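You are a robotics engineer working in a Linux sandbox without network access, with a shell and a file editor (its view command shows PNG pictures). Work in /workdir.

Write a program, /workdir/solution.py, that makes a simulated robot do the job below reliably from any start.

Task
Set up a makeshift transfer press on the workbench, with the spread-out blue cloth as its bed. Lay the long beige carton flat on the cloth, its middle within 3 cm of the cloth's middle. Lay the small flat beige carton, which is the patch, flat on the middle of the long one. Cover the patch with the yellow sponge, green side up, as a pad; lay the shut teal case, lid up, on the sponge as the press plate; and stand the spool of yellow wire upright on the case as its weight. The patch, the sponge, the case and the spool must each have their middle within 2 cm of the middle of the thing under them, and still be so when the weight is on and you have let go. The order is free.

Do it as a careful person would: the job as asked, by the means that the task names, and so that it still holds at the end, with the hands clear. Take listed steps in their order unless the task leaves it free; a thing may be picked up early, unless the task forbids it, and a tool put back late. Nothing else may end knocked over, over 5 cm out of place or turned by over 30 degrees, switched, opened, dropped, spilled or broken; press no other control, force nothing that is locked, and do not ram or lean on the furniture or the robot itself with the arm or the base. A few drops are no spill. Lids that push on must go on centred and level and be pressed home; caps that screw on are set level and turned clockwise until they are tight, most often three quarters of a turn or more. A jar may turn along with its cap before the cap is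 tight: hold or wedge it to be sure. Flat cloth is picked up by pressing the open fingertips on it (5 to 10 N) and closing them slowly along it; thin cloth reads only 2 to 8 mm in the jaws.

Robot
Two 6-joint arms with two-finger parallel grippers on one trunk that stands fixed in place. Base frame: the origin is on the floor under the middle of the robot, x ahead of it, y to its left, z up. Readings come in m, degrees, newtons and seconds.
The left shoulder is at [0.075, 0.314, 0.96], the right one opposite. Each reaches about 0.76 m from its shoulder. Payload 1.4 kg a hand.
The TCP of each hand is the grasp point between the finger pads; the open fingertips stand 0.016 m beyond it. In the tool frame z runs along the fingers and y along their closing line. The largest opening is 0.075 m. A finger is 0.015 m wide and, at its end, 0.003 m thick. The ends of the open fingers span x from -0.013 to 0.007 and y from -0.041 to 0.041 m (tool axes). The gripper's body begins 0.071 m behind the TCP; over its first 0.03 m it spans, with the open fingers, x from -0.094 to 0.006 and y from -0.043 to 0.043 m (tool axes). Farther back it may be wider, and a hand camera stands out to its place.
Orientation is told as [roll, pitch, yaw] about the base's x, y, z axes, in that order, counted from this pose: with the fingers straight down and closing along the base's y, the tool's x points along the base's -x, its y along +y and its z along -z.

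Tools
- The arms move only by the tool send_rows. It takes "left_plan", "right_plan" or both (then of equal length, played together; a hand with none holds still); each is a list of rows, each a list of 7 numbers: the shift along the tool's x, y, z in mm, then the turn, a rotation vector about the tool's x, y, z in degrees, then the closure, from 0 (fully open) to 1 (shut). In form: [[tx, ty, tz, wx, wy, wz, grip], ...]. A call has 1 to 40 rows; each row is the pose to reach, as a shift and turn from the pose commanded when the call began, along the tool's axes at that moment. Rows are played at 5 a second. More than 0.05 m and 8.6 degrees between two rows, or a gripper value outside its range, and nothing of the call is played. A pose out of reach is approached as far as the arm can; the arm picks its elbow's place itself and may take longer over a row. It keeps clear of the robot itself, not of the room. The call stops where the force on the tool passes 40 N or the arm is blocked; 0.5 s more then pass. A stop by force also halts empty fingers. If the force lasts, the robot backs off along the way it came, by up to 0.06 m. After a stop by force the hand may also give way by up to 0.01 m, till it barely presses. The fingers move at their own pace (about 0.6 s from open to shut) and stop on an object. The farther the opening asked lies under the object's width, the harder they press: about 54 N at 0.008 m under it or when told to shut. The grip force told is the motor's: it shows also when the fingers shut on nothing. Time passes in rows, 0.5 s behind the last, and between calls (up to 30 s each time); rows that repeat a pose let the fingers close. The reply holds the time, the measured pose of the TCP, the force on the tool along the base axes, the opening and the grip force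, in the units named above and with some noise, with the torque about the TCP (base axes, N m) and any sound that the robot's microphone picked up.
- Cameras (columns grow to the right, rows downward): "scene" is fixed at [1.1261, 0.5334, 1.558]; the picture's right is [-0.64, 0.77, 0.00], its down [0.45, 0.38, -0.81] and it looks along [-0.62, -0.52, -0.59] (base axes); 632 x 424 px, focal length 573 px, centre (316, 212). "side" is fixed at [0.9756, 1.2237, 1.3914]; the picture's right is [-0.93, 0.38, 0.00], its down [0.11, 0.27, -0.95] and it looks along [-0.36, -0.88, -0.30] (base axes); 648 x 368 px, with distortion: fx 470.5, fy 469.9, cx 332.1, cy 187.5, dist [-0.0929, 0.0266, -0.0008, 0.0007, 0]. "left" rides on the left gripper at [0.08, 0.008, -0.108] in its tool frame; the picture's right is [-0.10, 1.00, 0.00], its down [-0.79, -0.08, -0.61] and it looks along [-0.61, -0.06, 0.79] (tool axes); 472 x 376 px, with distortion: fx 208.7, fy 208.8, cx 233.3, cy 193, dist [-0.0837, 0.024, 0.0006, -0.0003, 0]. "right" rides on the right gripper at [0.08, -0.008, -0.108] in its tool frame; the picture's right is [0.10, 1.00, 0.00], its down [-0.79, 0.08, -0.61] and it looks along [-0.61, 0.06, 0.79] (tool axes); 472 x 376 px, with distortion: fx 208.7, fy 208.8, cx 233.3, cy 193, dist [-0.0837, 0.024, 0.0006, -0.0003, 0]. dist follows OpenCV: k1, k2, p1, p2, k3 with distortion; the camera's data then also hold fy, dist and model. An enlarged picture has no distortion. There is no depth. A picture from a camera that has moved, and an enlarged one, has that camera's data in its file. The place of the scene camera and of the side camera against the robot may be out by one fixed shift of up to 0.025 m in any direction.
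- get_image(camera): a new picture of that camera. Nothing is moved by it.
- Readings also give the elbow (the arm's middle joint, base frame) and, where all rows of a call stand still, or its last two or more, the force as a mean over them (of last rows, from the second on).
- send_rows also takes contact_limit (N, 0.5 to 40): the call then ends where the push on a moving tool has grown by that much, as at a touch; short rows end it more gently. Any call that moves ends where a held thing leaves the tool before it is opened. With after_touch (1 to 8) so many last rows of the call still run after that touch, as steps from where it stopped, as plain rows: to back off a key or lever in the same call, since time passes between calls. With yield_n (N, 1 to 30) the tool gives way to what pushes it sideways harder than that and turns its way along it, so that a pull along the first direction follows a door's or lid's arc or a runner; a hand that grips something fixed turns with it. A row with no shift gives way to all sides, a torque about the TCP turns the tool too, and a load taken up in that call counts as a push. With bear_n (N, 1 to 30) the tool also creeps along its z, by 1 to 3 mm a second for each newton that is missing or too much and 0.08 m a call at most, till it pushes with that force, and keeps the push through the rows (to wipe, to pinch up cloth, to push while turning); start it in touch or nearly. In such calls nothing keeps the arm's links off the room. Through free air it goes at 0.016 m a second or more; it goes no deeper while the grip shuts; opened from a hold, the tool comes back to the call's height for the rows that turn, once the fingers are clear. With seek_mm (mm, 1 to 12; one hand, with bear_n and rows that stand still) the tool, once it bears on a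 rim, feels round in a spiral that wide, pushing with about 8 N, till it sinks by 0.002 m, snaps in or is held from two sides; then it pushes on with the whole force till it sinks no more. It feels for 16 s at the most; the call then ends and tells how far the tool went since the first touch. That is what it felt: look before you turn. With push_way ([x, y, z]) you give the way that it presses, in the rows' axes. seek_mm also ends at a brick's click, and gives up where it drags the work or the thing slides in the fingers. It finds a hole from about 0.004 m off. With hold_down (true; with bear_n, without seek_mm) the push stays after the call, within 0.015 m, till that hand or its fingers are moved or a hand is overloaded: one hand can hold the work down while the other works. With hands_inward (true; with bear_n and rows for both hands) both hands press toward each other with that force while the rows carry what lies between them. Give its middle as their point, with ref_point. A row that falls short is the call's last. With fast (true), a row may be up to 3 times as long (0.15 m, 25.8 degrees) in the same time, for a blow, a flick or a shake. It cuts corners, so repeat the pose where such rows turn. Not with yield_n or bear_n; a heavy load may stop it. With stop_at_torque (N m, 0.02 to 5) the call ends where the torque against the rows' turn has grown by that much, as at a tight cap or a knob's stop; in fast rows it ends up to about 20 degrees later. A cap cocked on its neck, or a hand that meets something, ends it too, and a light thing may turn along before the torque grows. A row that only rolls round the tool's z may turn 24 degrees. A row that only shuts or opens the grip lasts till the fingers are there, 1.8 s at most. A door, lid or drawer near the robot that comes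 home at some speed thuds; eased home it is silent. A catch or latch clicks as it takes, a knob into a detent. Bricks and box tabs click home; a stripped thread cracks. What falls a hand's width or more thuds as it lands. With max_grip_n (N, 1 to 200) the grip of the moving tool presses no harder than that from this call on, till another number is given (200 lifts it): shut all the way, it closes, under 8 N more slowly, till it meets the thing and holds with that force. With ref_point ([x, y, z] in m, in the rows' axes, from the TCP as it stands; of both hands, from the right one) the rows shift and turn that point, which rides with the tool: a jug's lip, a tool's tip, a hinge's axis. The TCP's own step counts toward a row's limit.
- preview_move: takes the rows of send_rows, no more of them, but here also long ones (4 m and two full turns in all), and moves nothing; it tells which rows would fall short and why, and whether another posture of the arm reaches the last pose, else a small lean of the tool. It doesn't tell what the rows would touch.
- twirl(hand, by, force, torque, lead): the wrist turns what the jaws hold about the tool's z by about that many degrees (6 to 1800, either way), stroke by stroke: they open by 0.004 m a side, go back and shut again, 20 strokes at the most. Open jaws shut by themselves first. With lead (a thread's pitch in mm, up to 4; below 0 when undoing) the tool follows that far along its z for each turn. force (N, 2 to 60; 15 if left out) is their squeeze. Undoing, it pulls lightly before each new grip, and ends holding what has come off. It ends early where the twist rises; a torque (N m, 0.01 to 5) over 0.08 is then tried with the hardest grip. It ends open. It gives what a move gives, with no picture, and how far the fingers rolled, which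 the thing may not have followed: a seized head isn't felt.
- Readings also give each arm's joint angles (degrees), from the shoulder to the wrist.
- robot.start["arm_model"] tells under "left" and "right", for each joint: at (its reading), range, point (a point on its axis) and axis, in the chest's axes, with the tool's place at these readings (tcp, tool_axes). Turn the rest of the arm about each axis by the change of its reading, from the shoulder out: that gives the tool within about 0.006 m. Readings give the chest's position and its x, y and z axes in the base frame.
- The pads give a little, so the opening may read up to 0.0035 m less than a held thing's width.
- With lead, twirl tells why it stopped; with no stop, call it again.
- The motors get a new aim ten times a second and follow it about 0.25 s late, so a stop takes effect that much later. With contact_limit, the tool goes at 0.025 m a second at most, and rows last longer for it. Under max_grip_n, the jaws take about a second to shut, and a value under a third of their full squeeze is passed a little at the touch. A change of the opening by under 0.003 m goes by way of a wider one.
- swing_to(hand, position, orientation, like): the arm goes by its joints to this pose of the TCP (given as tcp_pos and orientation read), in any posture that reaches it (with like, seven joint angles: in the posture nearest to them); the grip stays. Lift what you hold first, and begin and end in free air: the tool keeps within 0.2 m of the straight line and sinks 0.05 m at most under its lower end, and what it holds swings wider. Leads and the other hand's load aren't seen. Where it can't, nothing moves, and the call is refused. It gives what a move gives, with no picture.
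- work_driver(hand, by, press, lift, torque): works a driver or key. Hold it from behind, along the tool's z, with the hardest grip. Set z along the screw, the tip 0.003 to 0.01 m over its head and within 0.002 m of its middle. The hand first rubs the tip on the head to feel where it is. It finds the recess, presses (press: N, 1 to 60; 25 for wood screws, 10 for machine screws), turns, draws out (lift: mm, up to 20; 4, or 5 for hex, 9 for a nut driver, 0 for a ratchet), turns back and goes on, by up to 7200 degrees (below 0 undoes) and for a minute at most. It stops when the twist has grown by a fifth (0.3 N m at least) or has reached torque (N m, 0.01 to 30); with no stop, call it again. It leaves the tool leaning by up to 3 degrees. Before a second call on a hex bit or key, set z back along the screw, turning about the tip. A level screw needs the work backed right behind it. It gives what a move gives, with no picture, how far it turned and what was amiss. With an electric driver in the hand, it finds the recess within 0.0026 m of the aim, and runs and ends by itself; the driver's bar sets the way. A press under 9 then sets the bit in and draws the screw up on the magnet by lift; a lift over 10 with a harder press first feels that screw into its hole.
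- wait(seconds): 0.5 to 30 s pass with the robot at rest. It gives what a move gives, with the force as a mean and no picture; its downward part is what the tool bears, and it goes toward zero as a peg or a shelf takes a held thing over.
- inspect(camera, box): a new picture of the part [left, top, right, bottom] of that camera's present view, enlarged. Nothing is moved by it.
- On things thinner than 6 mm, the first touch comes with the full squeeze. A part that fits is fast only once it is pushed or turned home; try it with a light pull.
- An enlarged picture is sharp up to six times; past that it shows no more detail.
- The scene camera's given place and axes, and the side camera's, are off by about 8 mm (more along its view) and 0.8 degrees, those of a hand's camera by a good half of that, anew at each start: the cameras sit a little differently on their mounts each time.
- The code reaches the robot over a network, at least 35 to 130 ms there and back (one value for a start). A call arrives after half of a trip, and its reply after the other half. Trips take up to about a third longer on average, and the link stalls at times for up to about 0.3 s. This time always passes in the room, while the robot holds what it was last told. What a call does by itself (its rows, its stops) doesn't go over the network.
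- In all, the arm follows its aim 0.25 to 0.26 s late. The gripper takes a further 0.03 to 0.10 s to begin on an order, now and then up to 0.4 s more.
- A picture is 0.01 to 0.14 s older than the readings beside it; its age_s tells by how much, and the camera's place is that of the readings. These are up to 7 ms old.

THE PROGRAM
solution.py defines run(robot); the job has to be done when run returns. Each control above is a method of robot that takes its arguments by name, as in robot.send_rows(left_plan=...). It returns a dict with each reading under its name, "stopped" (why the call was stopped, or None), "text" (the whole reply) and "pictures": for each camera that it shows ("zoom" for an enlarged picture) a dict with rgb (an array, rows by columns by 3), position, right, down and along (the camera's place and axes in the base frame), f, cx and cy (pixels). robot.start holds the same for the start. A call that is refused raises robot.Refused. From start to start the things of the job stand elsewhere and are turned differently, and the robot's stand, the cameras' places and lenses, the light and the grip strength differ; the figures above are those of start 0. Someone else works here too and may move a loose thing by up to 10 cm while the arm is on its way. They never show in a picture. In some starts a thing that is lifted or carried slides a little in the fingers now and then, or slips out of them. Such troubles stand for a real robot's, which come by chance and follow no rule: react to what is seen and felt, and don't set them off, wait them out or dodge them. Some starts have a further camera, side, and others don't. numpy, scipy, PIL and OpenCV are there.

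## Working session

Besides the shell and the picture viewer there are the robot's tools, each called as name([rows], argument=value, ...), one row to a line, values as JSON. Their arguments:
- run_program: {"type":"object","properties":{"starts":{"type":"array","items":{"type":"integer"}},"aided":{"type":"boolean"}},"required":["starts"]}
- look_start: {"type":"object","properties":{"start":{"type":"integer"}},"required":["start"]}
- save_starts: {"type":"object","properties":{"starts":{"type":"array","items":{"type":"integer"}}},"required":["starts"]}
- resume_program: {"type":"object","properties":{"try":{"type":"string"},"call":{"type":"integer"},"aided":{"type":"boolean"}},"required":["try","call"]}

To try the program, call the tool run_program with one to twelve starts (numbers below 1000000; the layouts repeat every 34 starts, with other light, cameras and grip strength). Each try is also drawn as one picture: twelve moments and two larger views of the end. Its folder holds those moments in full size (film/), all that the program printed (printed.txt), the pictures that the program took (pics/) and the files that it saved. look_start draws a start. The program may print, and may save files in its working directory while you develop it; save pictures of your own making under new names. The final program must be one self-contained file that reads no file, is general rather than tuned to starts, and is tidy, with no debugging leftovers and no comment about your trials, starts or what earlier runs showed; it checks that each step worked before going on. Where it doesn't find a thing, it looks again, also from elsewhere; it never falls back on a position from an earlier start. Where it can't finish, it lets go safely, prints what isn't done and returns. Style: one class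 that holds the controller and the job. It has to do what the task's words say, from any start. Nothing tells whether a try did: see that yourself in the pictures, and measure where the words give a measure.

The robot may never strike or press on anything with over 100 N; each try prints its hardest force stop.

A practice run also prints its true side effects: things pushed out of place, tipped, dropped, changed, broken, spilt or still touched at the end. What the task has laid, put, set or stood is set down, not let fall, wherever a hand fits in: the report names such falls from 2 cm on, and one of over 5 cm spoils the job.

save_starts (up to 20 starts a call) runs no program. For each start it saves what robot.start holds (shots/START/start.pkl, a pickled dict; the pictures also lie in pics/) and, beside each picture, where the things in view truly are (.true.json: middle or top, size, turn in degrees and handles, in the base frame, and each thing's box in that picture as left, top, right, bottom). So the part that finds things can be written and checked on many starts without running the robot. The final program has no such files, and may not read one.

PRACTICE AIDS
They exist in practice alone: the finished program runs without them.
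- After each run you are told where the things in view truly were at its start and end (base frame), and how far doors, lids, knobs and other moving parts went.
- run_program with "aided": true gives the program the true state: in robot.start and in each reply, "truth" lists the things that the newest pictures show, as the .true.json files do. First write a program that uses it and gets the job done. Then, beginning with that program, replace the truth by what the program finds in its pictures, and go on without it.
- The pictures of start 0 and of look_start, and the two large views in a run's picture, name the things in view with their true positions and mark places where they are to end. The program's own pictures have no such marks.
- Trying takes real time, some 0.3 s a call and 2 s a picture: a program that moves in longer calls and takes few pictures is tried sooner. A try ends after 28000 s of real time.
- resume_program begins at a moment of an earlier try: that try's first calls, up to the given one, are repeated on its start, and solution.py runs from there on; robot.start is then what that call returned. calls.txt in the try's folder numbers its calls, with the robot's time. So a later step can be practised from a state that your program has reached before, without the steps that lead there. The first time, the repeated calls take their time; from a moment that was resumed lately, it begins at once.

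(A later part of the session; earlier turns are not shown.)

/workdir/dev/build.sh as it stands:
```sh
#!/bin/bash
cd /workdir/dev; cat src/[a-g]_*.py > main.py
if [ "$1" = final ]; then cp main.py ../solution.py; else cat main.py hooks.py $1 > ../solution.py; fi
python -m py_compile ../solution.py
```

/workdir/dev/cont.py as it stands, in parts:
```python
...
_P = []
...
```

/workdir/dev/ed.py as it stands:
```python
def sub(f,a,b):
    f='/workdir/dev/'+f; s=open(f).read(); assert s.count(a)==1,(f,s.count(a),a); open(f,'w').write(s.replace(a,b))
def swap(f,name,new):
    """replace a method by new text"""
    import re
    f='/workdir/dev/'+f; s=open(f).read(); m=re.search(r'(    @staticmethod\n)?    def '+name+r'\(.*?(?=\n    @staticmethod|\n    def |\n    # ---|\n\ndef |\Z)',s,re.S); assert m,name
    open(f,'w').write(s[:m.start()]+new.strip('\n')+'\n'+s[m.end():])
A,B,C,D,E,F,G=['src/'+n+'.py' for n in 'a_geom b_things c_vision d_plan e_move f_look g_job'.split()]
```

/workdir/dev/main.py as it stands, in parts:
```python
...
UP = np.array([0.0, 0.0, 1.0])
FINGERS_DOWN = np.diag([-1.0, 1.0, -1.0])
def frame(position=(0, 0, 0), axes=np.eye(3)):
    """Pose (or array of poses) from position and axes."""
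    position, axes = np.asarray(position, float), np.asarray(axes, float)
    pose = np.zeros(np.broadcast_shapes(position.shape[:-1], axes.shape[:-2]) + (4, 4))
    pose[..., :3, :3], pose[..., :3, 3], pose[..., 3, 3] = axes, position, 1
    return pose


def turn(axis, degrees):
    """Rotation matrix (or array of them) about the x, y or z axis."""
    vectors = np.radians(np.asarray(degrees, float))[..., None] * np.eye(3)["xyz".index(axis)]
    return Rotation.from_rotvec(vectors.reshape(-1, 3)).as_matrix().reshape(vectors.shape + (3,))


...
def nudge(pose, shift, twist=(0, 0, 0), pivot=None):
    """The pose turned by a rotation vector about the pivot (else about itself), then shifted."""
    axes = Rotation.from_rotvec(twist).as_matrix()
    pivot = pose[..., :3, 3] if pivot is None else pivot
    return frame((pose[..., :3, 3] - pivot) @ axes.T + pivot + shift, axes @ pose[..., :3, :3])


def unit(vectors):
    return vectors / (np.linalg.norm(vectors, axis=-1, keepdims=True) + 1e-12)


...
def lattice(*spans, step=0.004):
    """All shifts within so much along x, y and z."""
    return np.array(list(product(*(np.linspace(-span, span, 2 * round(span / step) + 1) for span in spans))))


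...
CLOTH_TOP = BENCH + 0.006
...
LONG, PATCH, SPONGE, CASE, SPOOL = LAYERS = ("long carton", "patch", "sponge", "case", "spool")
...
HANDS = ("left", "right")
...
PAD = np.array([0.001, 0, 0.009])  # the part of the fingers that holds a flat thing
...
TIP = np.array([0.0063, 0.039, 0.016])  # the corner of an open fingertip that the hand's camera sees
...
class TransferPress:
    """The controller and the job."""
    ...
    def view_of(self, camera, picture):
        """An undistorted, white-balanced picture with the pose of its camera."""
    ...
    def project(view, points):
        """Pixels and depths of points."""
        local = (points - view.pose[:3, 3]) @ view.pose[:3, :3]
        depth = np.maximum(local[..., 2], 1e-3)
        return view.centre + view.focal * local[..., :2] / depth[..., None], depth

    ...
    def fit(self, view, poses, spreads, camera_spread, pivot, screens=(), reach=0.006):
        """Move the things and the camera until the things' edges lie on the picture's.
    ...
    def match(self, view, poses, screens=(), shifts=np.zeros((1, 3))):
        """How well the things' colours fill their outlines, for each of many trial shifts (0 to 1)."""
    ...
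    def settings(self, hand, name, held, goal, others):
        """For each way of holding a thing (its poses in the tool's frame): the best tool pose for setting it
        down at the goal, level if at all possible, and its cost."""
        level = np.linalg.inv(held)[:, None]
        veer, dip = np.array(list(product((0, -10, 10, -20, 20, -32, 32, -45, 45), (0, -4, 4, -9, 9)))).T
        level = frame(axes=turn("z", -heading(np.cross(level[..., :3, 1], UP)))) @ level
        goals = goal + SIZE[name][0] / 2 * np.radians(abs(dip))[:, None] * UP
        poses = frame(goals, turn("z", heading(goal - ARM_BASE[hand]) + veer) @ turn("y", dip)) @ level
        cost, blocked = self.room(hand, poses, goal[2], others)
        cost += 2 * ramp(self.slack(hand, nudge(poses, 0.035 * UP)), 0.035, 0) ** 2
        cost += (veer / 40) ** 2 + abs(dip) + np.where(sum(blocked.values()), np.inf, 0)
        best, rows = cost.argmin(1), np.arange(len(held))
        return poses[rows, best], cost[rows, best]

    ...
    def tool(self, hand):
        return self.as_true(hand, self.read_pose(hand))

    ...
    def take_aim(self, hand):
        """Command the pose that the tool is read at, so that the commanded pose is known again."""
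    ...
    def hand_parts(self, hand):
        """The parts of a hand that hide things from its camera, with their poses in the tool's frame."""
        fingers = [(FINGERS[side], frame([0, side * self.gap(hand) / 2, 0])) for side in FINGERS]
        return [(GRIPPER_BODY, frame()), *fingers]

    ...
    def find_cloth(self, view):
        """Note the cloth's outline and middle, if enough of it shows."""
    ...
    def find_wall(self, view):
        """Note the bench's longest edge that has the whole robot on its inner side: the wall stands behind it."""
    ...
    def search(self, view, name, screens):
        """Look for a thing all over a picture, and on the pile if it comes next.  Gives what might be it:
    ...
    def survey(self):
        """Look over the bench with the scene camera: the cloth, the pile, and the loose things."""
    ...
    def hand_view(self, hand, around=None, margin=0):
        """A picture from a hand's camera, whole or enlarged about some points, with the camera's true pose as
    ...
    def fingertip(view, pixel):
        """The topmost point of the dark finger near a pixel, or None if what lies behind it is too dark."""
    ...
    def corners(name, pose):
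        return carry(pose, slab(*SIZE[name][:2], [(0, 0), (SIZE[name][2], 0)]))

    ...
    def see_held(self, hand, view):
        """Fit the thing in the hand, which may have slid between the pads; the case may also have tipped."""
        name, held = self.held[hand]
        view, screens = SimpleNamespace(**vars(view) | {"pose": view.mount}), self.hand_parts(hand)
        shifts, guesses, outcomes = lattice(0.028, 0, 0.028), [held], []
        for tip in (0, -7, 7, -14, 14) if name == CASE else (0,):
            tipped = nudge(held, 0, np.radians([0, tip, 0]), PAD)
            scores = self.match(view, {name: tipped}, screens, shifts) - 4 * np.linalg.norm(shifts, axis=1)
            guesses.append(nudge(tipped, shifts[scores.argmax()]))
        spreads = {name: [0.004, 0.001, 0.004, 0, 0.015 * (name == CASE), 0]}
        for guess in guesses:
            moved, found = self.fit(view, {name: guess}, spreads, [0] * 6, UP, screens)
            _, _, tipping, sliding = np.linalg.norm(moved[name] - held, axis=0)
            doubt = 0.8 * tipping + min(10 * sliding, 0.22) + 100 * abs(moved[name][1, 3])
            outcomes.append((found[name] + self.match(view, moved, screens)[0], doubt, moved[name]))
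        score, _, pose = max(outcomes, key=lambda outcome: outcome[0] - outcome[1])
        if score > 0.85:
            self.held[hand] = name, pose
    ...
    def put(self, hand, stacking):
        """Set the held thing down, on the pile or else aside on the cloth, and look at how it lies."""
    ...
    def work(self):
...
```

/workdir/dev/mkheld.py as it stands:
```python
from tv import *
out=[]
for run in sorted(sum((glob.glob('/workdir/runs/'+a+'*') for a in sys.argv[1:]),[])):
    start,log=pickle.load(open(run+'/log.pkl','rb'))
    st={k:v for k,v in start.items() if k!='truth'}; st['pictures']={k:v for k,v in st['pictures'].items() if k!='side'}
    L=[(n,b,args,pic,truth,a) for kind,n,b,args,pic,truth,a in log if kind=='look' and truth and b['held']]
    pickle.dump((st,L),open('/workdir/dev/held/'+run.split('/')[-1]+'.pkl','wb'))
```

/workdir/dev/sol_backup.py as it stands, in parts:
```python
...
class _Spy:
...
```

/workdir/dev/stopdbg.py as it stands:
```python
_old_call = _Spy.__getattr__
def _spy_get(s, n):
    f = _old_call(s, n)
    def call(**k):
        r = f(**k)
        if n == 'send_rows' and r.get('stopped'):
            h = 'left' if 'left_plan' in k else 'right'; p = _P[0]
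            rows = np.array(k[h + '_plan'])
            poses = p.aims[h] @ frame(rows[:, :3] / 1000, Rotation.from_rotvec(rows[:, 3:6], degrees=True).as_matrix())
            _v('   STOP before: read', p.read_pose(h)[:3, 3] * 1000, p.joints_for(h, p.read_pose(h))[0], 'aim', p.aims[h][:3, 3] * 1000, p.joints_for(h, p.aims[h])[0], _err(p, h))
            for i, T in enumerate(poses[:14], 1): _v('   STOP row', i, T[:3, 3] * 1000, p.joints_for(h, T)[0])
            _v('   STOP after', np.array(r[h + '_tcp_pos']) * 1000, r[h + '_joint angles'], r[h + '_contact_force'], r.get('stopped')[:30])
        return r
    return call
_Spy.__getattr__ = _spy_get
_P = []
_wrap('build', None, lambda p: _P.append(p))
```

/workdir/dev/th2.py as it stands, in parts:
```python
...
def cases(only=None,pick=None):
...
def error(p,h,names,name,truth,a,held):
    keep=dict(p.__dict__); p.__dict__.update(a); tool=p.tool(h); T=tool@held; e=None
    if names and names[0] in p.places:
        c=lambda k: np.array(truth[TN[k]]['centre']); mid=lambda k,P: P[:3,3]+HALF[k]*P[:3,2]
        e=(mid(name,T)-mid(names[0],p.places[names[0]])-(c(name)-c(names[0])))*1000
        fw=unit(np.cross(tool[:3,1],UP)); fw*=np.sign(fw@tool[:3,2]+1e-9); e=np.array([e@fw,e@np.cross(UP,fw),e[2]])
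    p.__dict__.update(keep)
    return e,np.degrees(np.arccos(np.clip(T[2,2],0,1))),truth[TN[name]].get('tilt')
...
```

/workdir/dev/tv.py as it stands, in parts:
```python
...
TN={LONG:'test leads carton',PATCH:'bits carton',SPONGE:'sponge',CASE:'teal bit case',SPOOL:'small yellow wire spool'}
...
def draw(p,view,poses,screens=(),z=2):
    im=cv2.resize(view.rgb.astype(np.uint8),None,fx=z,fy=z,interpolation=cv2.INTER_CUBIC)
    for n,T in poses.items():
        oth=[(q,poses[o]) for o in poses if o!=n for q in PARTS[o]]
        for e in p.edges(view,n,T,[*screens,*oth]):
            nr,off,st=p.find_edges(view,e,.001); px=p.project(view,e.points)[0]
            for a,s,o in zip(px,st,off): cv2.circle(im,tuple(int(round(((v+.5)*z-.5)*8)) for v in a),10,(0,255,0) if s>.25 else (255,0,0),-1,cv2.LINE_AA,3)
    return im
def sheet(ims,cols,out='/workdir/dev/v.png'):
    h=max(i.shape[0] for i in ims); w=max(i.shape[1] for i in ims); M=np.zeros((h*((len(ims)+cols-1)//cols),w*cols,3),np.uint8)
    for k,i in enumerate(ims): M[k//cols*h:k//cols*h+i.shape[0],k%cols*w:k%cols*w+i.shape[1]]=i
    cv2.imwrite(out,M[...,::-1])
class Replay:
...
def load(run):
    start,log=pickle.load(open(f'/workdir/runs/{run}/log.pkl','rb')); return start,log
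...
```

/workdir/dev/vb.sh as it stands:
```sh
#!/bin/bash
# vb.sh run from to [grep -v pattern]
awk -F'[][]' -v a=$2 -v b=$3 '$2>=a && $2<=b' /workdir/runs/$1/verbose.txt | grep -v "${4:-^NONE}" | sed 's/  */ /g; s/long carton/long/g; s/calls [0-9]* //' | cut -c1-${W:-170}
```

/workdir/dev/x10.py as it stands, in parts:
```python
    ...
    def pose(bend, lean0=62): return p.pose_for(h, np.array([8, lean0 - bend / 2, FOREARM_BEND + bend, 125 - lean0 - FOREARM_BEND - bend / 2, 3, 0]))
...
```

```bash
cd /workdir/dev; cat th2.py; cat > t32.py <<'E'
from tv import *
import json
from PIL import Image
start=pickle.load(open('/workdir/shots/438/start.pkl','rb'))
def pic(n):
    d=json.load(open(f'/workdir/runs/066_start438/pics/{n}_zoom.json')); d['rgb']=np.array(Image.open(f'/workdir/runs/066_start438/pics/{n}_zoom.png').convert('RGB')); return d
def setup():
    p=TransferPress(Replay(start)); h='right'
    tips=np.array([TIP*[1,s,1] for s in (-1,1)]); rays=[];agreed={}
    for n in ('063','066','070','073'):
        view=p.view_of(h,pic(n)); view.pose=view.mount=p.mounts[h]
        for side,e in enumerate(p.project(view,tips)[0]):
            px=p.fingertip(view,e)
            if px is not None:
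                ray=view.mount[:3,:3]@unit(np.r_[(px-view.centre)/view.focal,1])
                agreed|={side:unit(ray+x) for x in rays if np.linalg.norm(ray-x)<.005}; rays.append(ray)
        if len(agreed)==2: break
    across=[np.eye(3)-np.outer(agreed[s],agreed[s]) for s in (0,1)]
    eye=np.linalg.solve(sum(across),across[0]@tips[0]+across[1]@tips[1]); p.mount_errors[h]=eye-p.mounts[h][:3,3]
    p.readings=dict(start); p.readings['right_finger_gap']=.0493
    return p,h
def hview(p,h,n):
    v=p.view_of(h,pic(n)); v.mount=nudge(p.mounts[h],p.mount_errors[h]); return v
def nominal(tilt=32):
    axes=turn('y',-tilt)@FINGERS_DOWN; pos=-axes@PAD; pos[2]=.004+.016*np.cos(np.radians(tilt))+.007*np.sin(np.radians(tilt))
    return np.linalg.inv(frame(pos,axes))
def tipof(T,held): return np.degrees(Rotation.from_matrix(T[:3,:3]@held[:3,:3].T).as_rotvec()[1])
if __name__=='__main__':
    p,h=setup(); print(p.mount_errors[h]*1000)
    held0=held=nominal(); ims=[]
    for n in ('151','156'):
        v=hview(p,h,n); view=SimpleNamespace(**vars(v)|{'pose':v.mount}); screens=p.hand_parts(h); name=CASE
        shifts,guesses=lattice(.028,0,.028),[held]
        for tip in (0,-7,7,-14,14):
            t=nudge(held,0,np.radians([0,tip,0]),PAD); sc=p.match(view,{name:t},screens,shifts)-4*np.linalg.norm(shifts,axis=1); guesses.append(nudge(t,shifts[sc.argmax()]))
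        out=[]
        for g in guesses:
            moved,found=p.fit(view,{name:g},{name:[.004,.001,.004,0,.015,0]},[0]*6,UP,screens)
            _,_,tipping,sliding=np.linalg.norm(moved[name]-held,axis=0); doubt=.8*tipping+min(10*sliding,.22)+100*abs(moved[name][1,3]); m=p.match(view,moved,screens)[0]
            print(n,'tip %.1f'%tipof(moved[name],held0),(moved[name]-held0)[:3,3]*1000,'found %.2f match %.2f doubt %.2f total %.2f'%(found[name],m,doubt,found[name]+m-doubt)); out.append((found[name]+m-doubt,moved[name]))
            if n=='156': ims.append(draw(p,view,moved,screens,1))
        held=max(out,key=lambda o:o[0])[1]
    sheet(ims,3)
E
python t32.py
```

```text
# th2.py [thing] : replay see_held on cached looks; errors against truth (forward, up), tilt
from tv import *
import os
np.set_printoptions(precision=1)
HALF={LONG:.008,PATCH:.006,SPONGE:.016,CASE:.008,SPOOL:.02}
def cases(only=None,pick=None):
    for f in sorted(glob.glob('/workdir/dev/held/*.pkl')):
        tag=f.split('/')[-1][:-4].replace('start','')
        if pick and not any(k.startswith(tag+':') for k in pick): continue
        st,L=pickle.load(open(f,'rb')); p=None
        for n,b,args,pic,truth,a in L:
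            h,names=args[:2]; name=b['held'][h][0]
            if only and name!=only or pick and f'{tag}:{n}' not in pick: continue
            if p is None: p=revive(st,b,pic)
            p.__dict__.update(copy.deepcopy(b)); p.robot.pic=pic
            yield f'{tag}:{n}',p,h,names,name,truth,a
def error(p,h,names,name,truth,a,held):
    keep=dict(p.__dict__); p.__dict__.update(a); tool=p.tool(h); T=tool@held; e=None
    if names and names[0] in p.places:
        c=lambda k: np.array(truth[TN[k]]['centre']); mid=lambda k,P: P[:3,3]+HALF[k]*P[:3,2]
        e=(mid(name,T)-mid(names[0],p.places[names[0]])-(c(name)-c(names[0])))*1000
        fw=unit(np.cross(tool[:3,1],UP)); fw*=np.sign(fw@tool[:3,2]+1e-9); e=np.array([e@fw,e@np.cross(UP,fw),e[2]])
    p.__dict__.update(keep)
    return e,np.degrees(np.arccos(np.clip(T[2,2],0,1))),truth[TN[name]].get('tilt')
if __name__=='__main__':
    E={}; S={}
    for tag,p,h,names,name,truth,a in cases(*(sys.argv[1:2])):
        prior=p.held[h][1]
        if os.environ.get('LOGGED'): held=a['held'][h][1]; r=None
        else:
            view=p.hand_view(h,p.corners(name,p.tool(h)@prior),20)
            try: r=p.see_held(h,view)
            except Setback as s: r=str(s)
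            held=p.held[h][1]
        e,tilt,tt=error(p,h,names,name,truth,a,held)
        if e is not None: E.setdefault(name,[]).append([*e,tilt-(tt or 0)])
        if isinstance(r,float): S.setdefault(name,[]).append((round(r,2),tag))
        if e is not None and np.linalg.norm(e)>float(os.environ.get('T',6)) or abs(tilt-(tt or 0))>5 or isinstance(r,str): print(tag,name[:6],'err',e,f'tilt {tilt:.0f}/{tt} moved',(held-prior)[:3,3]*1000,r)
    for name,e in E.items(): print(name,len(e),'median',np.median(e,0),'rms',np.sqrt(np.mean(np.square(e),0)))
    for name,s in S.items(): print(name,'scores',np.percentile([x for x,_ in s],[5,25,50]).round(2).tolist(),[(float(a),b) for a,b in sorted(s)[:6]])
[-3.06 -4.2   7.24]
151 tip 0.1 [2.13 1.35 4.91] found 0.38 match 0.31 doubt 0.19 total 0.50
151 tip -0.5 [ 9.18  0.38 10.21] found 0.66 match 0.76 doubt 0.18 total 1.24
151 tip -8.7 [11.05  0.28 13.31] found 0.92 match 0.88 doubt 0.32 total 1.47
151 tip 6.8 [16.19  0.09 21.28] found 0.63 match 0.68 doubt 0.32 total 0.98
151 tip -13.0 [ 9.3   0.26 16.61] found 1.00 match 0.89 doubt 0.40 total 1.49
151 tip 14.0 [14.49  0.2  18.57] found 0.38 match 0.63 doubt 0.44 total 0.57
156 tip -12.8 [ 9.79  0.17 16.09] found 0.99 match 0.89 doubt 0.03 total 1.85
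156 tip -12.7 [ 9.87  0.15 15.92] found 0.99 match 0.88 doubt 0.03 total 1.84
156 tip -19.4 [ 7.09  0.08 21.56] found 0.79 match 0.83 doubt 0.15 total 1.48
156 tip -7.7 [12.22 -0.31 11.13] found 0.82 match 0.88 doubt 0.17 total 1.54
156 tip -26.9 [ 4.22 -0.61 27.22] found 0.65 match 0.74 doubt 0.37 total 1.02
156 tip 0.9 [14.32  0.02 19.29] found 0.63 match 0.74 doubt 0.25 total 1.11
```

View /workdir/dev/v.png

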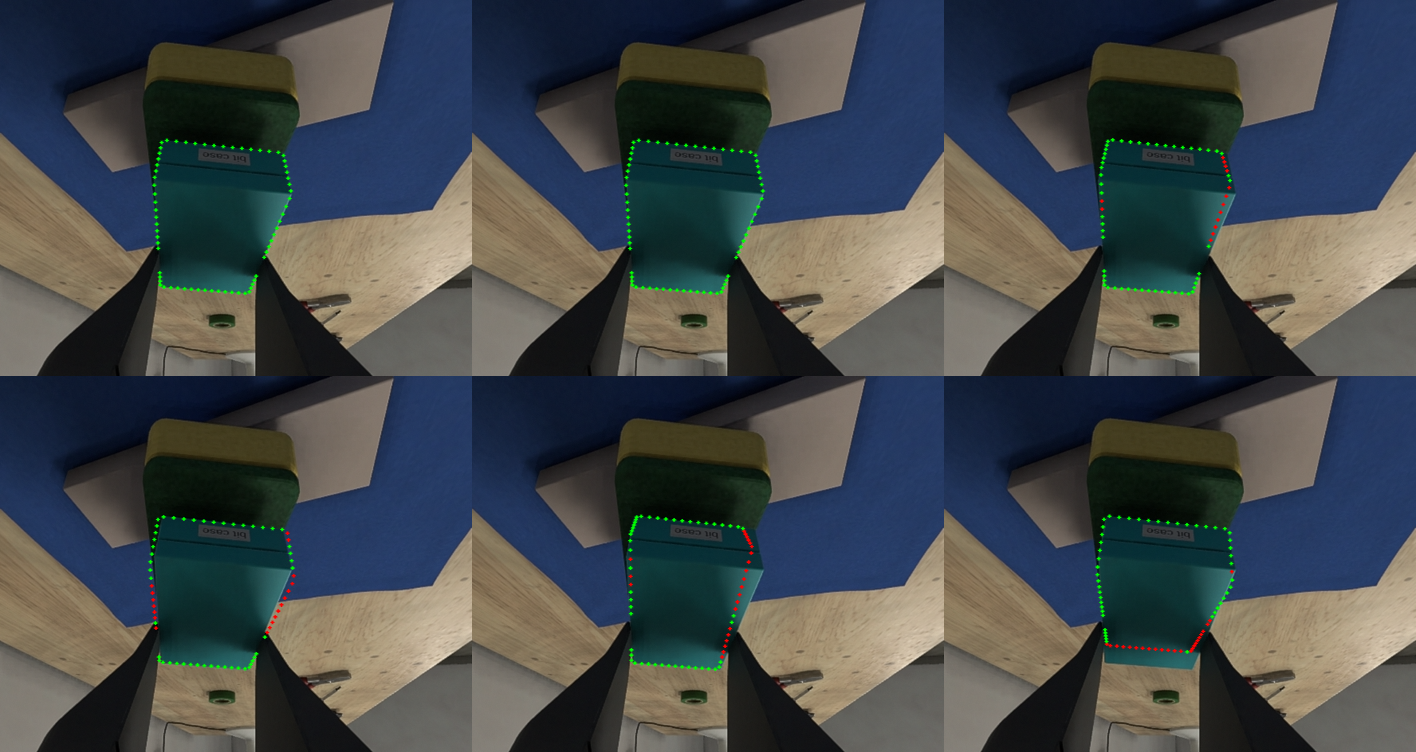

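```bash
cd /workdir/dev; cat > t33.py <<'E'
from t32 import *
p,h=setup()
for n in ('139','144','151','156','163'):
    T=p.view_of(h,pic(n)).pose@np.linalg.inv(p.mounts[h]); print(n,T[:3,3],'tilt %.1f'%np.degrees(np.arccos(-T[2,2])))
held=nominal()
for n in ('151','156'):
    p.held[h]=(CASE,held); p.see_held(h,hview(p,h,n)); held=p.held[h][1]
p.errors[h]=np.array([0,0,-.008]),np.eye(3)
poses,cost=p.settings(h,CASE,held[None],np.array([.537,-.067,.966]),{})
T=poses[0]@held; print(cost,poses[0][:3,3],'hand tilt %.1f'%np.degrees(np.arccos(-poses[0][2,2])),'case tilt %.1f'%np.degrees(np.arccos(T[2,2])))
E
python t33.py; cd ../runs; python - <<'E'
import glob,re
from collections import Counter
C=Counter()
for f in sorted(glob.glob('0[3-6]*/verbose.txt')):
    if f[:3]<'036': continue
    last=None; stack=None
    for l in open(f):
        if '== put' in l: stack='True' in l; last=None
        m=re.search(r'held (long carton|patch|sponge|case|spool) .* t([\d.]+) (TRUE .* t(\w+))?',l)
        if m: last=(l.split(']')[0][1:],m.group(1),float(m.group(2)),m.group(4))
        if last and re.search(r'grip \w+ \(0.0,\)',l):
            C[last[1],stack]+=1
            if last[2]>3 or (last[3] not in (None,'None') and int(last[3])>4): print(f[:-12],stack,last)
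            last=None
print(C)
E
```

```text
139 [0.35 0.08 1.01] tilt 40.5
144 [0.36 0.09 0.96] tilt 41.1
151 [0.51 0.01 1.04] tilt 41.7
156 [ 0.54 -0.06  1.03] tilt 34.0
163 [ 0.5  -0.08  1.08] tilt 32.8
[inf] [ 0.54 -0.07  1.01] hand tilt 19.2 case tilt 0.0
036_start213 True ('86', 'patch', 0.2, '5')
036_start220 True ('41', 'long carton', 0.4, '5')
036_start220 True ('156', 'case', 3.1, '13')
036_start222 True ('52', 'long carton', 0.4, '5')
036_start230 False ('50', 'patch', 0.1, '5')
036_start234 True ('181', 'case', 1.0, '6')
037_start213 True ('82', 'patch', 2.1, '6')
037_start223 True ('60', 'patch', 1.2, '5')
043_start1018 True ('123', 'case', 0.7, '9')
043_start1024 True ('144', 'case', 1.0, '13')
043_start1039 True ('63', 'patch', 1.2, '6')
043_start1039 True ('133', 'case', 0.6, '6')
046_start303 True ('61', 'patch', 3.1, '1')
046_start309 True ('161', 'spool', 0.7, '5')
047_start315 True ('88', 'patch', 1.4, '7')
047_start316 False ('98', 'long carton', 0.3, '5')
052_start2000 False ('41', 'patch', 0.0, '5')
052_start2002 True ('133', 'case', 10.0, '11')
058_start2000 True ('148', 'case', 0.7, '11')
058_start2016 True ('149', 'patch', 0.6, '7')
059_start2025 True ('65', 'patch', 1.1, '5')
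059_start2031 True ('118', 'case', 0.6, '8')
061_start2026 True ('93', 'patch', 0.1, '7')
061_start2026 True ('155', 'case', 0.6, '5')
063_start2034 True ('136', 'case', 0.7, '5')
063_start2040 True ('190', 'case', 7.5, '1')
064_start2053 True ('78', 'patch', 0.2, '5')
065_start2056 True ('132', 'case', 1.3, '7')
065_start2061 True ('119', 'case', 0.4, '6')
Counter({('long carton', True): 186, ('case', True): 148, ('patch', True): 147, ('sponge', True): 144, ('spool', True): 141, ('patch', False): 11, ('case', False): 6, ('spool', False): 3, ('sponge', False): 2, ('long carton', False): 2})
```

```bash
cd /workdir/dev; cp -r src src_old10; python - <<'E'
from ed import *
sub(D,'''        down at the goal, level if at all possible, and its cost."""
        level = np.linalg.inv(held)[:, None]
        veer, dip = np.array(list(product((0, -10, 10, -20, 20, -32, 32, -45, 45), (0, -4, 4, -9, 9)))).T
''','''        down at the goal, level if at all possible, and its cost.  Set down aslant, it would rock the pile."""
        level, dips = np.linalg.inv(held)[:, None], (0, -3, 3) if goal[2] > CLOTH_TOP else (0, -4, 4, -9, 9)
        veer, dip = np.array(list(product((0, -10, 10, -20, 20, -32, 32, -45, 45), dips))).T
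''')
E
./build.sh final; ls -d ../runs/05[2-9]* ../runs/06[1345]* | while read d; do [ -f $d/log.pkl ] && echo ${d##*/}; done | tr '\n' ' ' > /tmp/l.txt; python mkheld.py $(cat /tmp/l.txt) 046 047; ls held | wc -l; T=5 python th2.py case | tail -50
```

```text
167
032_31:153 case err [ 6.1 -0.  -0. ] tilt 0/1 moved [ 0.7  0.  -0.6] None
036_219:145 case err [-5.1 -1.4  1. ] tilt 1/1 moved [ 1.4 -0.2 -3.8] None
043_1030:183 case err [-6.3 -0.4  2.6] tilt 2/2 moved [-0.3  0.1 -2.6] None
043_1030:188 case err [-7.6 -1.1 -0.1] tilt 0/0 moved [ 0.1  0.  -0.1] None
044_1084:126 case err [ 5.3  0.3 -2.8] tilt 5/4 moved [-0.6  0.4  0.8] None
044_221:168 case err [-6.  -1.1  0.1] tilt 1/0 moved [ 0.5 -0.1 -0.3] None
047_320:128 case err [8.2 2.4 0. ] tilt 2/2 moved [-0.1 -0.2 -2.3] None
058_2000:140 case err [4.9 1.6 2. ] tilt 2/2 moved [-0.2 -0.4 -1.9] None
058_2000:145 case err [ 0.5 -0.8 -6.5] tilt 8/4 moved [ 9.1 -0.1  7.3] None
058_2000:148 case err [-2.2 -2.  -5.7] tilt 1/11 moved [-0.   0.  -0.6] None
058_2020:125 case err [ 8.   3.6 -0.8] tilt 2/2 moved [-1.3 -0.4 -1.9] None
058_2022:141 case err [4.7 1.2 2.1] tilt 1/1 moved [-1.2 -0.2 -3.2] None
059_2031:114 case err [ 1.6  0.4 -5.9] tilt 6/3 moved [ 7.3 -0.6  4.6] None
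059_2031:118 case err [ 2.8 -1.6 -5.4] tilt 1/8 moved [ 0.3 -0.1 -0.3] None
063_2040:190 case err [ 0.  -1.4 -4.9] tilt 8/1 moved [4. 0. 2.] None
064_2053:150 case err [-4.8 -1.4  1.1] tilt 5/6 moved [-0.3  1.5 -3.3] None
065_2054:122 case err [7.4 1.5 0.2] tilt 2/3 moved [-0.2 -0.5 -1.3] None
065_2056:128 case err [ 5.1  1.  -3.1] tilt 7/1 moved [ 3.1 -0.1  1.6] None
065_2056:132 case err [-0.3 -1.1 -3.3] tilt 1/7 moved [ 1.  -0.  -0.7] None
065_2061:114 case err [-2.7 -1.2 -5.2] tilt 6/0 moved [4.3 0.4 0.5] None
065_2061:119 case err [-0.3 -1.2 -4.9] tilt 0/6 moved [-0.1  0.   0.1] None
case 348 median [ 0.1  0.1  0.  -0.3] rms [2.1 1.1 1.3 1.4]
```

```bash
cd /workdir/dev; cat > t34.py <<'E'
from th2 import *
from t32 import tipof
ims=[]
for tag,p,h,names,name,truth,a in cases('case',sys.argv[1:]):
    held=p.held[h][1]; v=p.hand_view(h,p.corners(name,p.tool(h)@held),20); view=SimpleNamespace(**vars(v)|{'pose':v.mount}); screens=p.hand_parts(h)
    shifts,guesses=lattice(.028,0,.028),[held]
    for tip in (0,-7,7,-14,14):
        t=nudge(held,0,np.radians([0,tip,0]),PAD); sc=p.match(view,{name:t},screens,shifts)-4*np.linalg.norm(shifts,axis=1); guesses.append(nudge(t,shifts[sc.argmax()]))
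    out=[]
    for g in guesses:
        moved,found=p.fit(view,{name:g},{name:[.004,.001,.004,0,.015,0]},[0]*6,UP,screens)
        _,_,tipping,sliding=np.linalg.norm(moved[name]-held,axis=0); doubt=.8*tipping+min(10*sliding,.22)+100*abs(moved[name][1,3]); m=p.match(view,moved,screens)[0]
        out.append((found[name]+m-doubt,moved[name],'tip %.0f f%.2f m%.2f d%.2f'%(tipof(moved[name],held),found[name],m,doubt)))
    print(tag,'true',truth[TN[name]].get('tilt'),[o[2] for o in out])
    for o in (max(out[:2],key=lambda o:o[0]),max(out,key=lambda o:o[0])):
        im=draw(p,view,{name:o[1]},screens,2); px=p.project(view,p.corners(name,o[1]))[0]*2; lo=np.maximum(px.min(0)-25,0).astype(int); hi=(px.max(0)+25).astype(int)
        im=im[lo[1]:hi[1],lo[0]:hi[0]]; s=380/max(im.shape[:2]); im=cv2.resize(im,None,fx=s,fy=s,interpolation=cv2.INTER_AREA); cv2.putText(im,tag+' '+o[2][:7],(4,16),0,.5,(255,255,0)); ims.append(im)
sheet(ims,4)
E
python t34.py 058_2000:145 059_2031:114 063_2040:190 065_2056:128 065_2061:114 064_2053:150
```

```text
058_2000:145 true 4 ['tip 0 f0.42 m0.42 d0.09', 'tip -0 f0.86 m0.96 d0.13', 'tip -7 f0.65 m0.67 d0.19', 'tip 7 f1.00 m0.97 d0.26', 'tip -14 f0.62 m0.60 d0.27', 'tip 14 f0.92 m0.96 d0.39']
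059_2031:114 true 3 ['tip -0 f0.87 m0.98 d0.10', 'tip -0 f0.88 m0.98 d0.10', 'tip -7 f0.66 m0.62 d0.16', 'tip 7 f1.00 m0.99 d0.24', 'tip -14 f0.63 m0.64 d0.27', 'tip 14 f0.92 m0.98 d0.36']
063_2040:190 true 1 ['tip 0 f0.80 m0.97 d0.01', 'tip 0 f0.80 m0.97 d0.01', 'tip -7 f0.94 m0.97 d0.14', 'tip 7 f0.97 m0.96 d0.16', 'tip -14 f0.59 m0.65 d0.27', 'tip 14 f0.97 m0.96 d0.30']
064_2053:150 true 6 ['tip -0 f0.97 m0.97 d0.18', 'tip -0 f0.97 m0.97 d0.18', 'tip -7 f0.93 m0.96 d0.30', 'tip 7 f0.98 m0.98 d0.28', 'tip -14 f0.50 m0.58 d0.43', 'tip 14 f0.95 m0.97 d0.41']
065_2056:128 true 1 ['tip -0 f0.89 m0.91 d0.01', 'tip -0 f0.89 m0.91 d0.01', 'tip -7 f0.93 m0.82 d0.16', 'tip 7 f0.97 m0.97 d0.14', 'tip -14 f0.58 m0.57 d0.29', 'tip 14 f0.92 m0.96 d0.28']
065_2061:114 true 0 ['tip -0 f0.84 m0.95 d0.05', 'tip -0 f0.84 m0.95 d0.05', 'tip -6 f0.76 m0.78 d0.45', 'tip 7 f1.00 m0.94 d0.18', 'tip -14 f0.59 m0.60 d0.29', 'tip 14 f0.95 m0.94 d0.32']
```

View /workdir/dev/v.png

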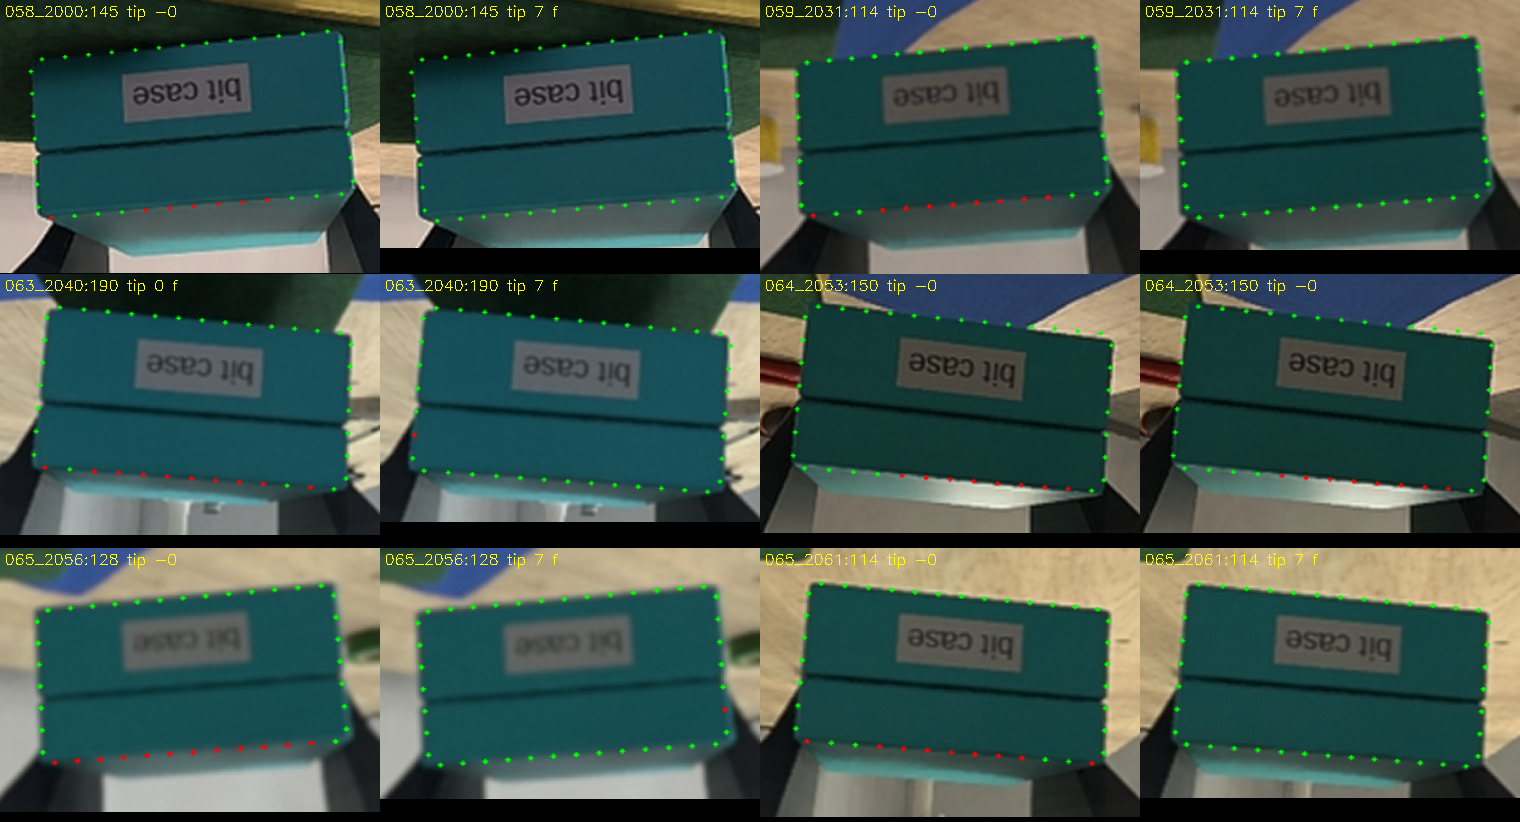

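```bash
cd /workdir/dev; cat > t35.py <<'E'
from th2 import *
from t32 import tipof
R=[]
for tag,p,h,names,name,truth,a in cases('case'):
    held=p.held[h][1]; v=p.hand_view(h,p.corners(name,p.tool(h)@held),20); view=SimpleNamespace(**vars(v)|{'pose':v.mount}); screens=p.hand_parts(h)
    shifts,guesses=lattice(.028,0,.028),[held]
    for tip in (0,-7,7,-14,14):
        t=nudge(held,0,np.radians([0,tip,0]),PAD); sc=p.match(view,{name:t},screens,shifts)-4*np.linalg.norm(shifts,axis=1); guesses.append(nudge(t,shifts[sc.argmax()]))
    out=[]
    for g in guesses:
        moved,found=p.fit(view,{name:g},{name:[.004,.001,.004,0,.015,0]},[0]*6,UP,screens)
        _,_,tipping,sliding=np.linalg.norm(moved[name]-held,axis=0); m=p.match(view,moved,screens)[0]
        e,tilt,tt=error(p,h,names,name,truth,a,moved[name])
        out.append((found[name]+m,tipping,min(10*sliding,.22)+100*abs(moved[name][1,3]),tipof(moved[name],held),tilt,tt or 0,np.nan if e is None else e[2],sliding*1000))
    R.append((tag,np.array(out)))
pickle.dump(R,open('/tmp/tips.pkl','wb'))
E
python t35.py; cat > t36.py <<'E'
import pickle,numpy as np
R=pickle.load(open('/tmp/tips.pkl','rb'))
for c in (0.8,1.1,1.4,1.7,2.2):
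    bad=[];tips=[]
    for tag,o in R:
        k=np.argmax(o[:,0]-c*o[:,1]-o[:,2])
        if abs(o[k,3])>4: tips.append(f'{tag}({o[k,3]:+.0f} est{o[k,4]:.0f} true{o[k,5]:.0f})')
        elif abs(o[k,4]-o[k,5])>4.5: bad.append(f'{tag}(est{o[k,4]:.0f} true{o[k,5]:.0f})')
    print(c,'TIPS',' '.join(tips),'\n    MISSED',' '.join(bad))
E
python t36.py
```

```text
0.8 TIPS 032_6:130(-8 est8 true8) 032_6:134(-8 est8 true9) 036_220:152(-13 est13 true13) 036_220:156(-13 est10 true13) 036_234:177(-6 est8 true7) 036_234:181(-6 est7 true6) 043_1018:119(-8 est7 true8) 043_1018:123(-8 est8 true9) 043_1024:140(-14 est15 true14) 043_1024:144(-14 est13 true13) 043_1039:129(-6 est7 true7) 043_1039:133(-6 est6 true6) 044_1092:124(-8 est9 true8) 044_220:141(-4 est3 true3) 046_302:132(-7 est8 true8) 046_307:133(-6 est6 true6) 046_309:128(-5 est4 true4) 052_2002:123(-15 est16 true19) 058_2000:145(+7 est8 true4) 058_2021:133(-6 est5 true6) 059_2031:114(+7 est6 true3) 063_2034:129(-7 est7 true3) 063_2040:190(+7 est8 true1) 065_2056:128(+7 est7 true1) 065_2061:114(+7 est6 true0) 
    MISSED 058_2000:148(est1 true11) 059_2031:118(est1 true8) 061_2026:151(est0 true5) 065_2056:132(est1 true7) 065_2061:119(est0 true6)
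1.1 TIPS 032_6:130(-8 est8 true8) 032_6:134(-8 est8 true9) 036_220:152(-13 est13 true13) 036_220:156(-13 est10 true13) 036_234:177(-6 est8 true7) 036_234:181(-6 est7 true6) 043_1018:119(-8 est7 true8) 043_1018:123(-8 est8 true9) 043_1024:140(-14 est15 true14) 043_1024:144(-14 est13 true13) 043_1039:129(-6 est7 true7) 043_1039:133(-6 est6 true6) 044_1092:124(-8 est9 true8) 044_220:141(-4 est3 true3) 046_302:132(-7 est8 true8) 046_307:133(-6 est6 true6) 046_309:128(-5 est4 true4) 052_2002:123(-15 est16 true19) 058_2021:133(-6 est5 true6) 
    MISSED 058_2000:148(est1 true11) 059_2031:118(est1 true8) 061_2026:151(est0 true5) 065_2056:132(est1 true7) 065_2061:119(est0 true6)
1.4 TIPS 032_6:130(-8 est8 true8) 032_6:134(-8 est8 true9) 036_220:152(-13 est13 true13) 036_220:156(-13 est10 true13) 036_234:177(-6 est8 true7) 036_234:181(-6 est7 true6) 043_1018:119(-8 est7 true8) 043_1018:123(-8 est8 true9) 043_1024:140(-14 est15 true14) 043_1024:144(-14 est13 true13) 043_1039:129(-6 est7 true7) 043_1039:133(-6 est6 true6) 044_1092:124(-8 est9 true8) 044_220:141(-4 est3 true3) 046_302:132(-7 est8 true8) 046_307:133(-6 est6 true6) 046_309:128(-5 est4 true4) 052_2002:123(-15 est16 true19) 058_2021:133(-6 est5 true6) 
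    MISSED 058_2000:148(est1 true11) 059_2031:118(est1 true8) 061_2026:151(est0 true5) 065_2056:132(est1 true7) 065_2061:119(est0 true6)
1.7 TIPS 032_6:130(-8 est8 true8) 032_6:134(-8 est8 true9) 036_220:152(-13 est13 true13) 036_220:156(-13 est10 true13) 036_234:177(-6 est8 true7) 036_234:181(-6 est7 true6) 043_1018:119(-8 est7 true8) 043_1018:123(-8 est8 true9) 043_1024:140(-14 est15 true14) 043_1039:129(-6 est7 true7) 043_1039:133(-6 est6 true6) 044_1092:124(-8 est9 true8) 044_220:141(-4 est3 true3) 046_302:132(-7 est8 true8) 046_307:133(-6 est6 true6) 046_309:128(-5 est4 true4) 052_2002:123(-15 est16 true19) 
    MISSED 043_1024:144(est1 true13) 058_2000:148(est1 true11) 058_2021:133(est1 true6) 059_2031:118(est1 true8) 061_2026:151(est0 true5) 065_2056:132(est1 true7) 065_2061:119(est0 true6)
2.2 TIPS 036_220:152(-13 est13 true13) 036_220:156(-13 est10 true13) 036_234:177(-6 est8 true7) 036_234:181(-6 est7 true6) 043_1018:119(-8 est7 true8) 043_1018:123(-8 est8 true9) 043_1039:133(-6 est6 true6) 044_1092:124(-8 est9 true8) 044_220:141(-4 est3 true3) 046_302:132(-7 est8 true8) 046_307:133(-6 est6 true6) 046_309:128(-5 est4 true4) 
    MISSED 032_6:130(est1 true8) 032_6:134(est0 true9) 043_1024:140(est1 true14) 043_1024:144(est1 true13) 052_2002:123(est2 true19) 058_2000:148(est1 true11) 058_2021:133(est1 true6) 059_2031:118(est1 true8) 061_2026:151(est0 true5) 065_2056:132(est1 true7) 065_2061:119(est0 true6)
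```

```bash
cd /workdir/dev; python - <<'E'
from ed import *
sub(F,"doubt = 0.8 * tipping +","doubt = 1.25 * tipping +")
E
./build.sh final
cat > t37.py <<'E'
from t32 import *
p,h=setup(); p.robot.pic={'scene':start['pictures']['scene']}
p.find_wall(p.wholes['scene']); p.find_cloth(p.wholes['scene']); p.survey()
off=np.r_[p.middle-[.526,-.067],0]; print(off,{n:T[:3,3] for n,T in p.places.items()})
p.pile=[LONG,PATCH,SPONGE]; del p.places[CASE]
for n,c,y in ((LONG,(.535,-.070,.906),140),(PATCH,(.537,-.068,.922),117),(SPONGE,(.542,-.066,.934),30)): p.places[n]=frame(np.array(c)+off,turn('z',y))
p.held[h]=CASE,nominal(42); p.grips[h]=1.0; p.placings.update(p.pile)
pickle.dump({k:v for k,v in p.__dict__.items() if k not in('robot','wholes','readings')},open('s438.pkl','wb'))
E
python t37.py; cat stopdbg.py > cont.py; cat >> cont.py <<'E'
def run(robot):
    start = pickle.load(open('/workdir/shots/438/start.pkl', 'rb'))
    spy = _Spy(robot); spy.start = start
    p = TransferPress(spy); p.__dict__.update(pickle.load(open('/workdir/dev/s438.pkl', 'rb')))
    p.find_wall = lambda v: None; _P.append(p)
    p.readings = robot.wait(seconds=0.5)
    for h in HANDS: p.take_aim(h)
    try:
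        try: p.put('right', True)
        except Setback as s: print('first put:', s)
        p.work()
    except Exception: traceback.print_exc(file=_V); print(traceback.format_exc()[-600:])
    finally: pickle.dump((start, _LOG), open('log.pkl', 'wb'))
E
./build.sh cont.py
```

```text
[ 0.01 -0.    0.  ] {'spool': array([ 0.85, -0.24,  0.9 ]), 'case': array([0.38, 0.09, 0.9 ]), 'sponge': array([ 0.69, -0.24,  0.9 ]), 'long carton': array([0.6 , 0.38, 0.9 ])}
```

resume_program(try="066_start438", call=124, aided=true)

```text
start 438: the program crashed; ended at 869 s after 466 calls; force stops 0; side effects: case e3 tipped; case e3 goods doesn't lie flat; picture: runs/071_start438/film.png
truly, at the start (base frame, m): test leads carton middle [0.594, 0.376, 0.908], turned 135.0 degrees; microfibre cloth middle [0.526, -0.067, 0.903], its own corners [[0.762, -0.049, 0.903], [0.515, 0.16, 0.904], [0.301, -0.082, 0.903], [0.547, -0.291, 0.905]], 100% lying open; bits carton middle [0.421, 0.134, 0.906], turned 22.0 degrees; sponge middle [0.67, -0.231, 0.916]; teal bit case middle [0.366, 0.091, 0.908], turned 135.0 degrees; small yellow wire spool middle [0.832, -0.235, 0.92], turned -100.0 degrees; bit case lid middle [0.366, 0.091, 0.921], turned 135.0 degrees
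truly, at the end (base frame, m): test leads carton middle [0.558, -0.061, 0.913], turned 56.0 degrees; microfibre cloth middle [0.526, -0.067, 0.903], its own corners [[0.762, -0.049, 0.903], [0.515, 0.16, 0.904], [0.301, -0.082, 0.903], [0.547, -0.291, 0.905]], 100% lying open; bits carton middle [0.584, -0.126, 0.92], turned 8.0 degrees; sponge middle [0.561, -0.12, 0.941]; teal bit case middle [0.52, -0.054, 0.946], turned 49.0 degrees; small yellow wire spool middle [0.832, -0.235, 0.92], turned -100.0 degrees; bit case lid middle [0.516, -0.042, 0.946], turned 49.0 degrees
truly, parts that move: right steel bench drawer slides from 0 (shut) to 415 (open) mm: 0 at the start, 0 to 0 on the way, 0 at the end; parts scale tare button slides from 0 (shut) to 2 (open) mm: -0 at the start, -0 to -0 on the way, -0 at the end
Looking again: the patch is not where it was
Looking again: the patch is not where it was
Looking again: the patch is not where it was
Looking again: the patch is not where it was
Looking again: the patch is not where it was
Looking again: the patch is not where it was
Looking again: the patch is not where it was
Looking again: the patch is not where it was
Looking again: the patch is not where it was
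Looking again: the patch is not where it was
Not done, since time and again the patch is not where it was. Not in place: long carton, patch, sponge, case, spool.
Traceback (most recent call last):
  File "solution.py", line 1475, in run
    finally: pickle.dump((start, _LOG), open('log.pkl', 'wb'))
             ~~~~~~~~~~~^^^^^^^^^^^^^^^^^^^^^^^^^^^^^^^^^^^^^^
AttributeError: Can't get local object 'run.<locals>.<lambda>'
```

```bash
cd /workdir/dev; cp final_066.py ../solution.py; W=190 ./vb.sh 071_start438 0 40 | grep -v "STOP row" | head -90
```

```text
[2] == put ['right', True] clock 206.9 real 179
[3] travel right [ 504.7 -9.2 1021.6] y-155 t42.0 miss [-0.7 -0.6 -5.5] slack 46 F [-0.4, -0.9, -0.8] gap 0.0492
[5] look right True err [13.6 -6.3 -8.3] [ 1.7 2.1 -1.5] {'long': 0.9, 'patch': 0.0, 'sponge': 0.83}
[5] long [549.8 -72.1 906. ] y138 t0.0 TRUE [535. -70. 913.] y140 t0
[5] patch [551.7 -70. 922. ] y117 t0.0 TRUE [537. -68. 927.] y117 t0
[5] sponge [556.7 -68.5 933.9] y24 t1.1 TRUE [542. -66. 949.] y90 tNone
[5] held case 0.5 [18.1 0.3 26.9] [520.9 -16. 975.7] y25 t5.2 TRUE [509. -14. 976.] y207 t19
[6] travel right [ 551.5 -70.4 1028.4] y-155 t34.5 miss [0.3 0.2 5.3] slack 14 F [-6.9, -1.9, -4.1] gap 0.0492
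[9] glide right [ 551.5 -70.4 1012.4] y-155 t34.5 miss [-0.1 -0.4 -3.4] slack 23 F [2.0, 0.9, 1.5] gap 0.0492
[11] look right True err [12.3 -7.2 -5.3] [ 1.1 2.8 -1.1] {'long': 0.98, 'patch': 0.0, 'sponge': 0.53}
[11] long [550. -71.8 906. ] y138 t0.0 TRUE [535. -70. 913.] y140 t0
[11] patch [551.7 -70. 922. ] y117 t0.0 TRUE [537. -67. 927.] y117 t0
[11] sponge [555.5 -69.9 933.8] y23 t2.1 TRUE [539. -67. 952.] y90 tNone
[11] held case 0.51 [17.5 0.5 28.2] [550.8 -70.6 978.8] y25 t0.8 TRUE [540. -67. 979.] y207 t15
[15] glide right [ 550.8 -71. 1007. ] y-155 t34.1 miss [-0.1 3.4 -0.8] slack 29 F [0.3, 0.9, 1.6] gap 0.0492
[16] glide right [550.8 -71. 997. ] y-155 t34.1 miss [-0.6 -2.6 -1.9] slack 34 F [5.2, 2.6, 2.9] gap 0.0492
[17] grip right (0.0,) 0.0751 0.0
[18] glide right [ 534.3 -80.8 1052.1] y-155 t32.9 miss [ 1.4 -2.9 0.9] slack 12 F [3.2, 3.1, 1.4] gap 0.0751
[20] look right False err [12.3 -7.2 -5.3] [ 1.1 2.8 -1.1] {'long': 0.19, 'patch': 0.0, 'sponge': 0.02, 'case': 0.29}
[20] long [550. -71.8 906. ] y138 t0.0 TRUE [558. -61. 913.] y146 t0
[20] patch [551.7 -70. 922. ] y117 t0.0 TRUE [ 584. -126. 920.] y98 t27
[20] sponge [555.5 -69.9 933.8] y23 t2.1 TRUE [ 561. -120. 941.] y90 tNone
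[20] case [550.9 -73. 965.8] y25 t0.0 TRUE [520. -54. 946.] y139 t90
[21] travel right [ 310. -299.1 1080. ] y-180 t28.0 miss [-0.6 -0.3 -0.8] slack 30 F [1.6, 1.3, 1.8] gap 0.0751
[26] survey [540.8 -69. ] [0.526, -0.067, 0.903] ['long', 'patch']
[26] spool [ 851. -240.5 900. ] y9 t0.0 TRUE [ 832. -235. 920.] y-10 t0
[26] long [572.3 -64.5 906. ] y146 t0.0 TRUE [558. -61. 913.] y146 t0
[26] patch [581.4 -72.2 922. ] y147 t0.7 TRUE [ 584. -126. 920.] y98 t27
[26] == look_around [] clock 235.3 real 253
[27] travel left [ 329.7 93. 1060. ] y142 t22.0 miss [-1.1 1.3 -1.4] slack 28 F [-1.8, 2.1, -2.8] gap 0.0749
[33] travel left [ 190.1 -14.1 1060. ] y112 t22.0 miss [0.8 0.2 1.3] slack 28 F [-1.0, 3.7, -3.4] gap 0.0749
[39] travel left [ 397.1 255.6 1060. ] y172 t22.0 miss [ 2. -0.7 -4.7] slack 28 F [-1.7, -1.2, -1.5] gap 0.0749
```

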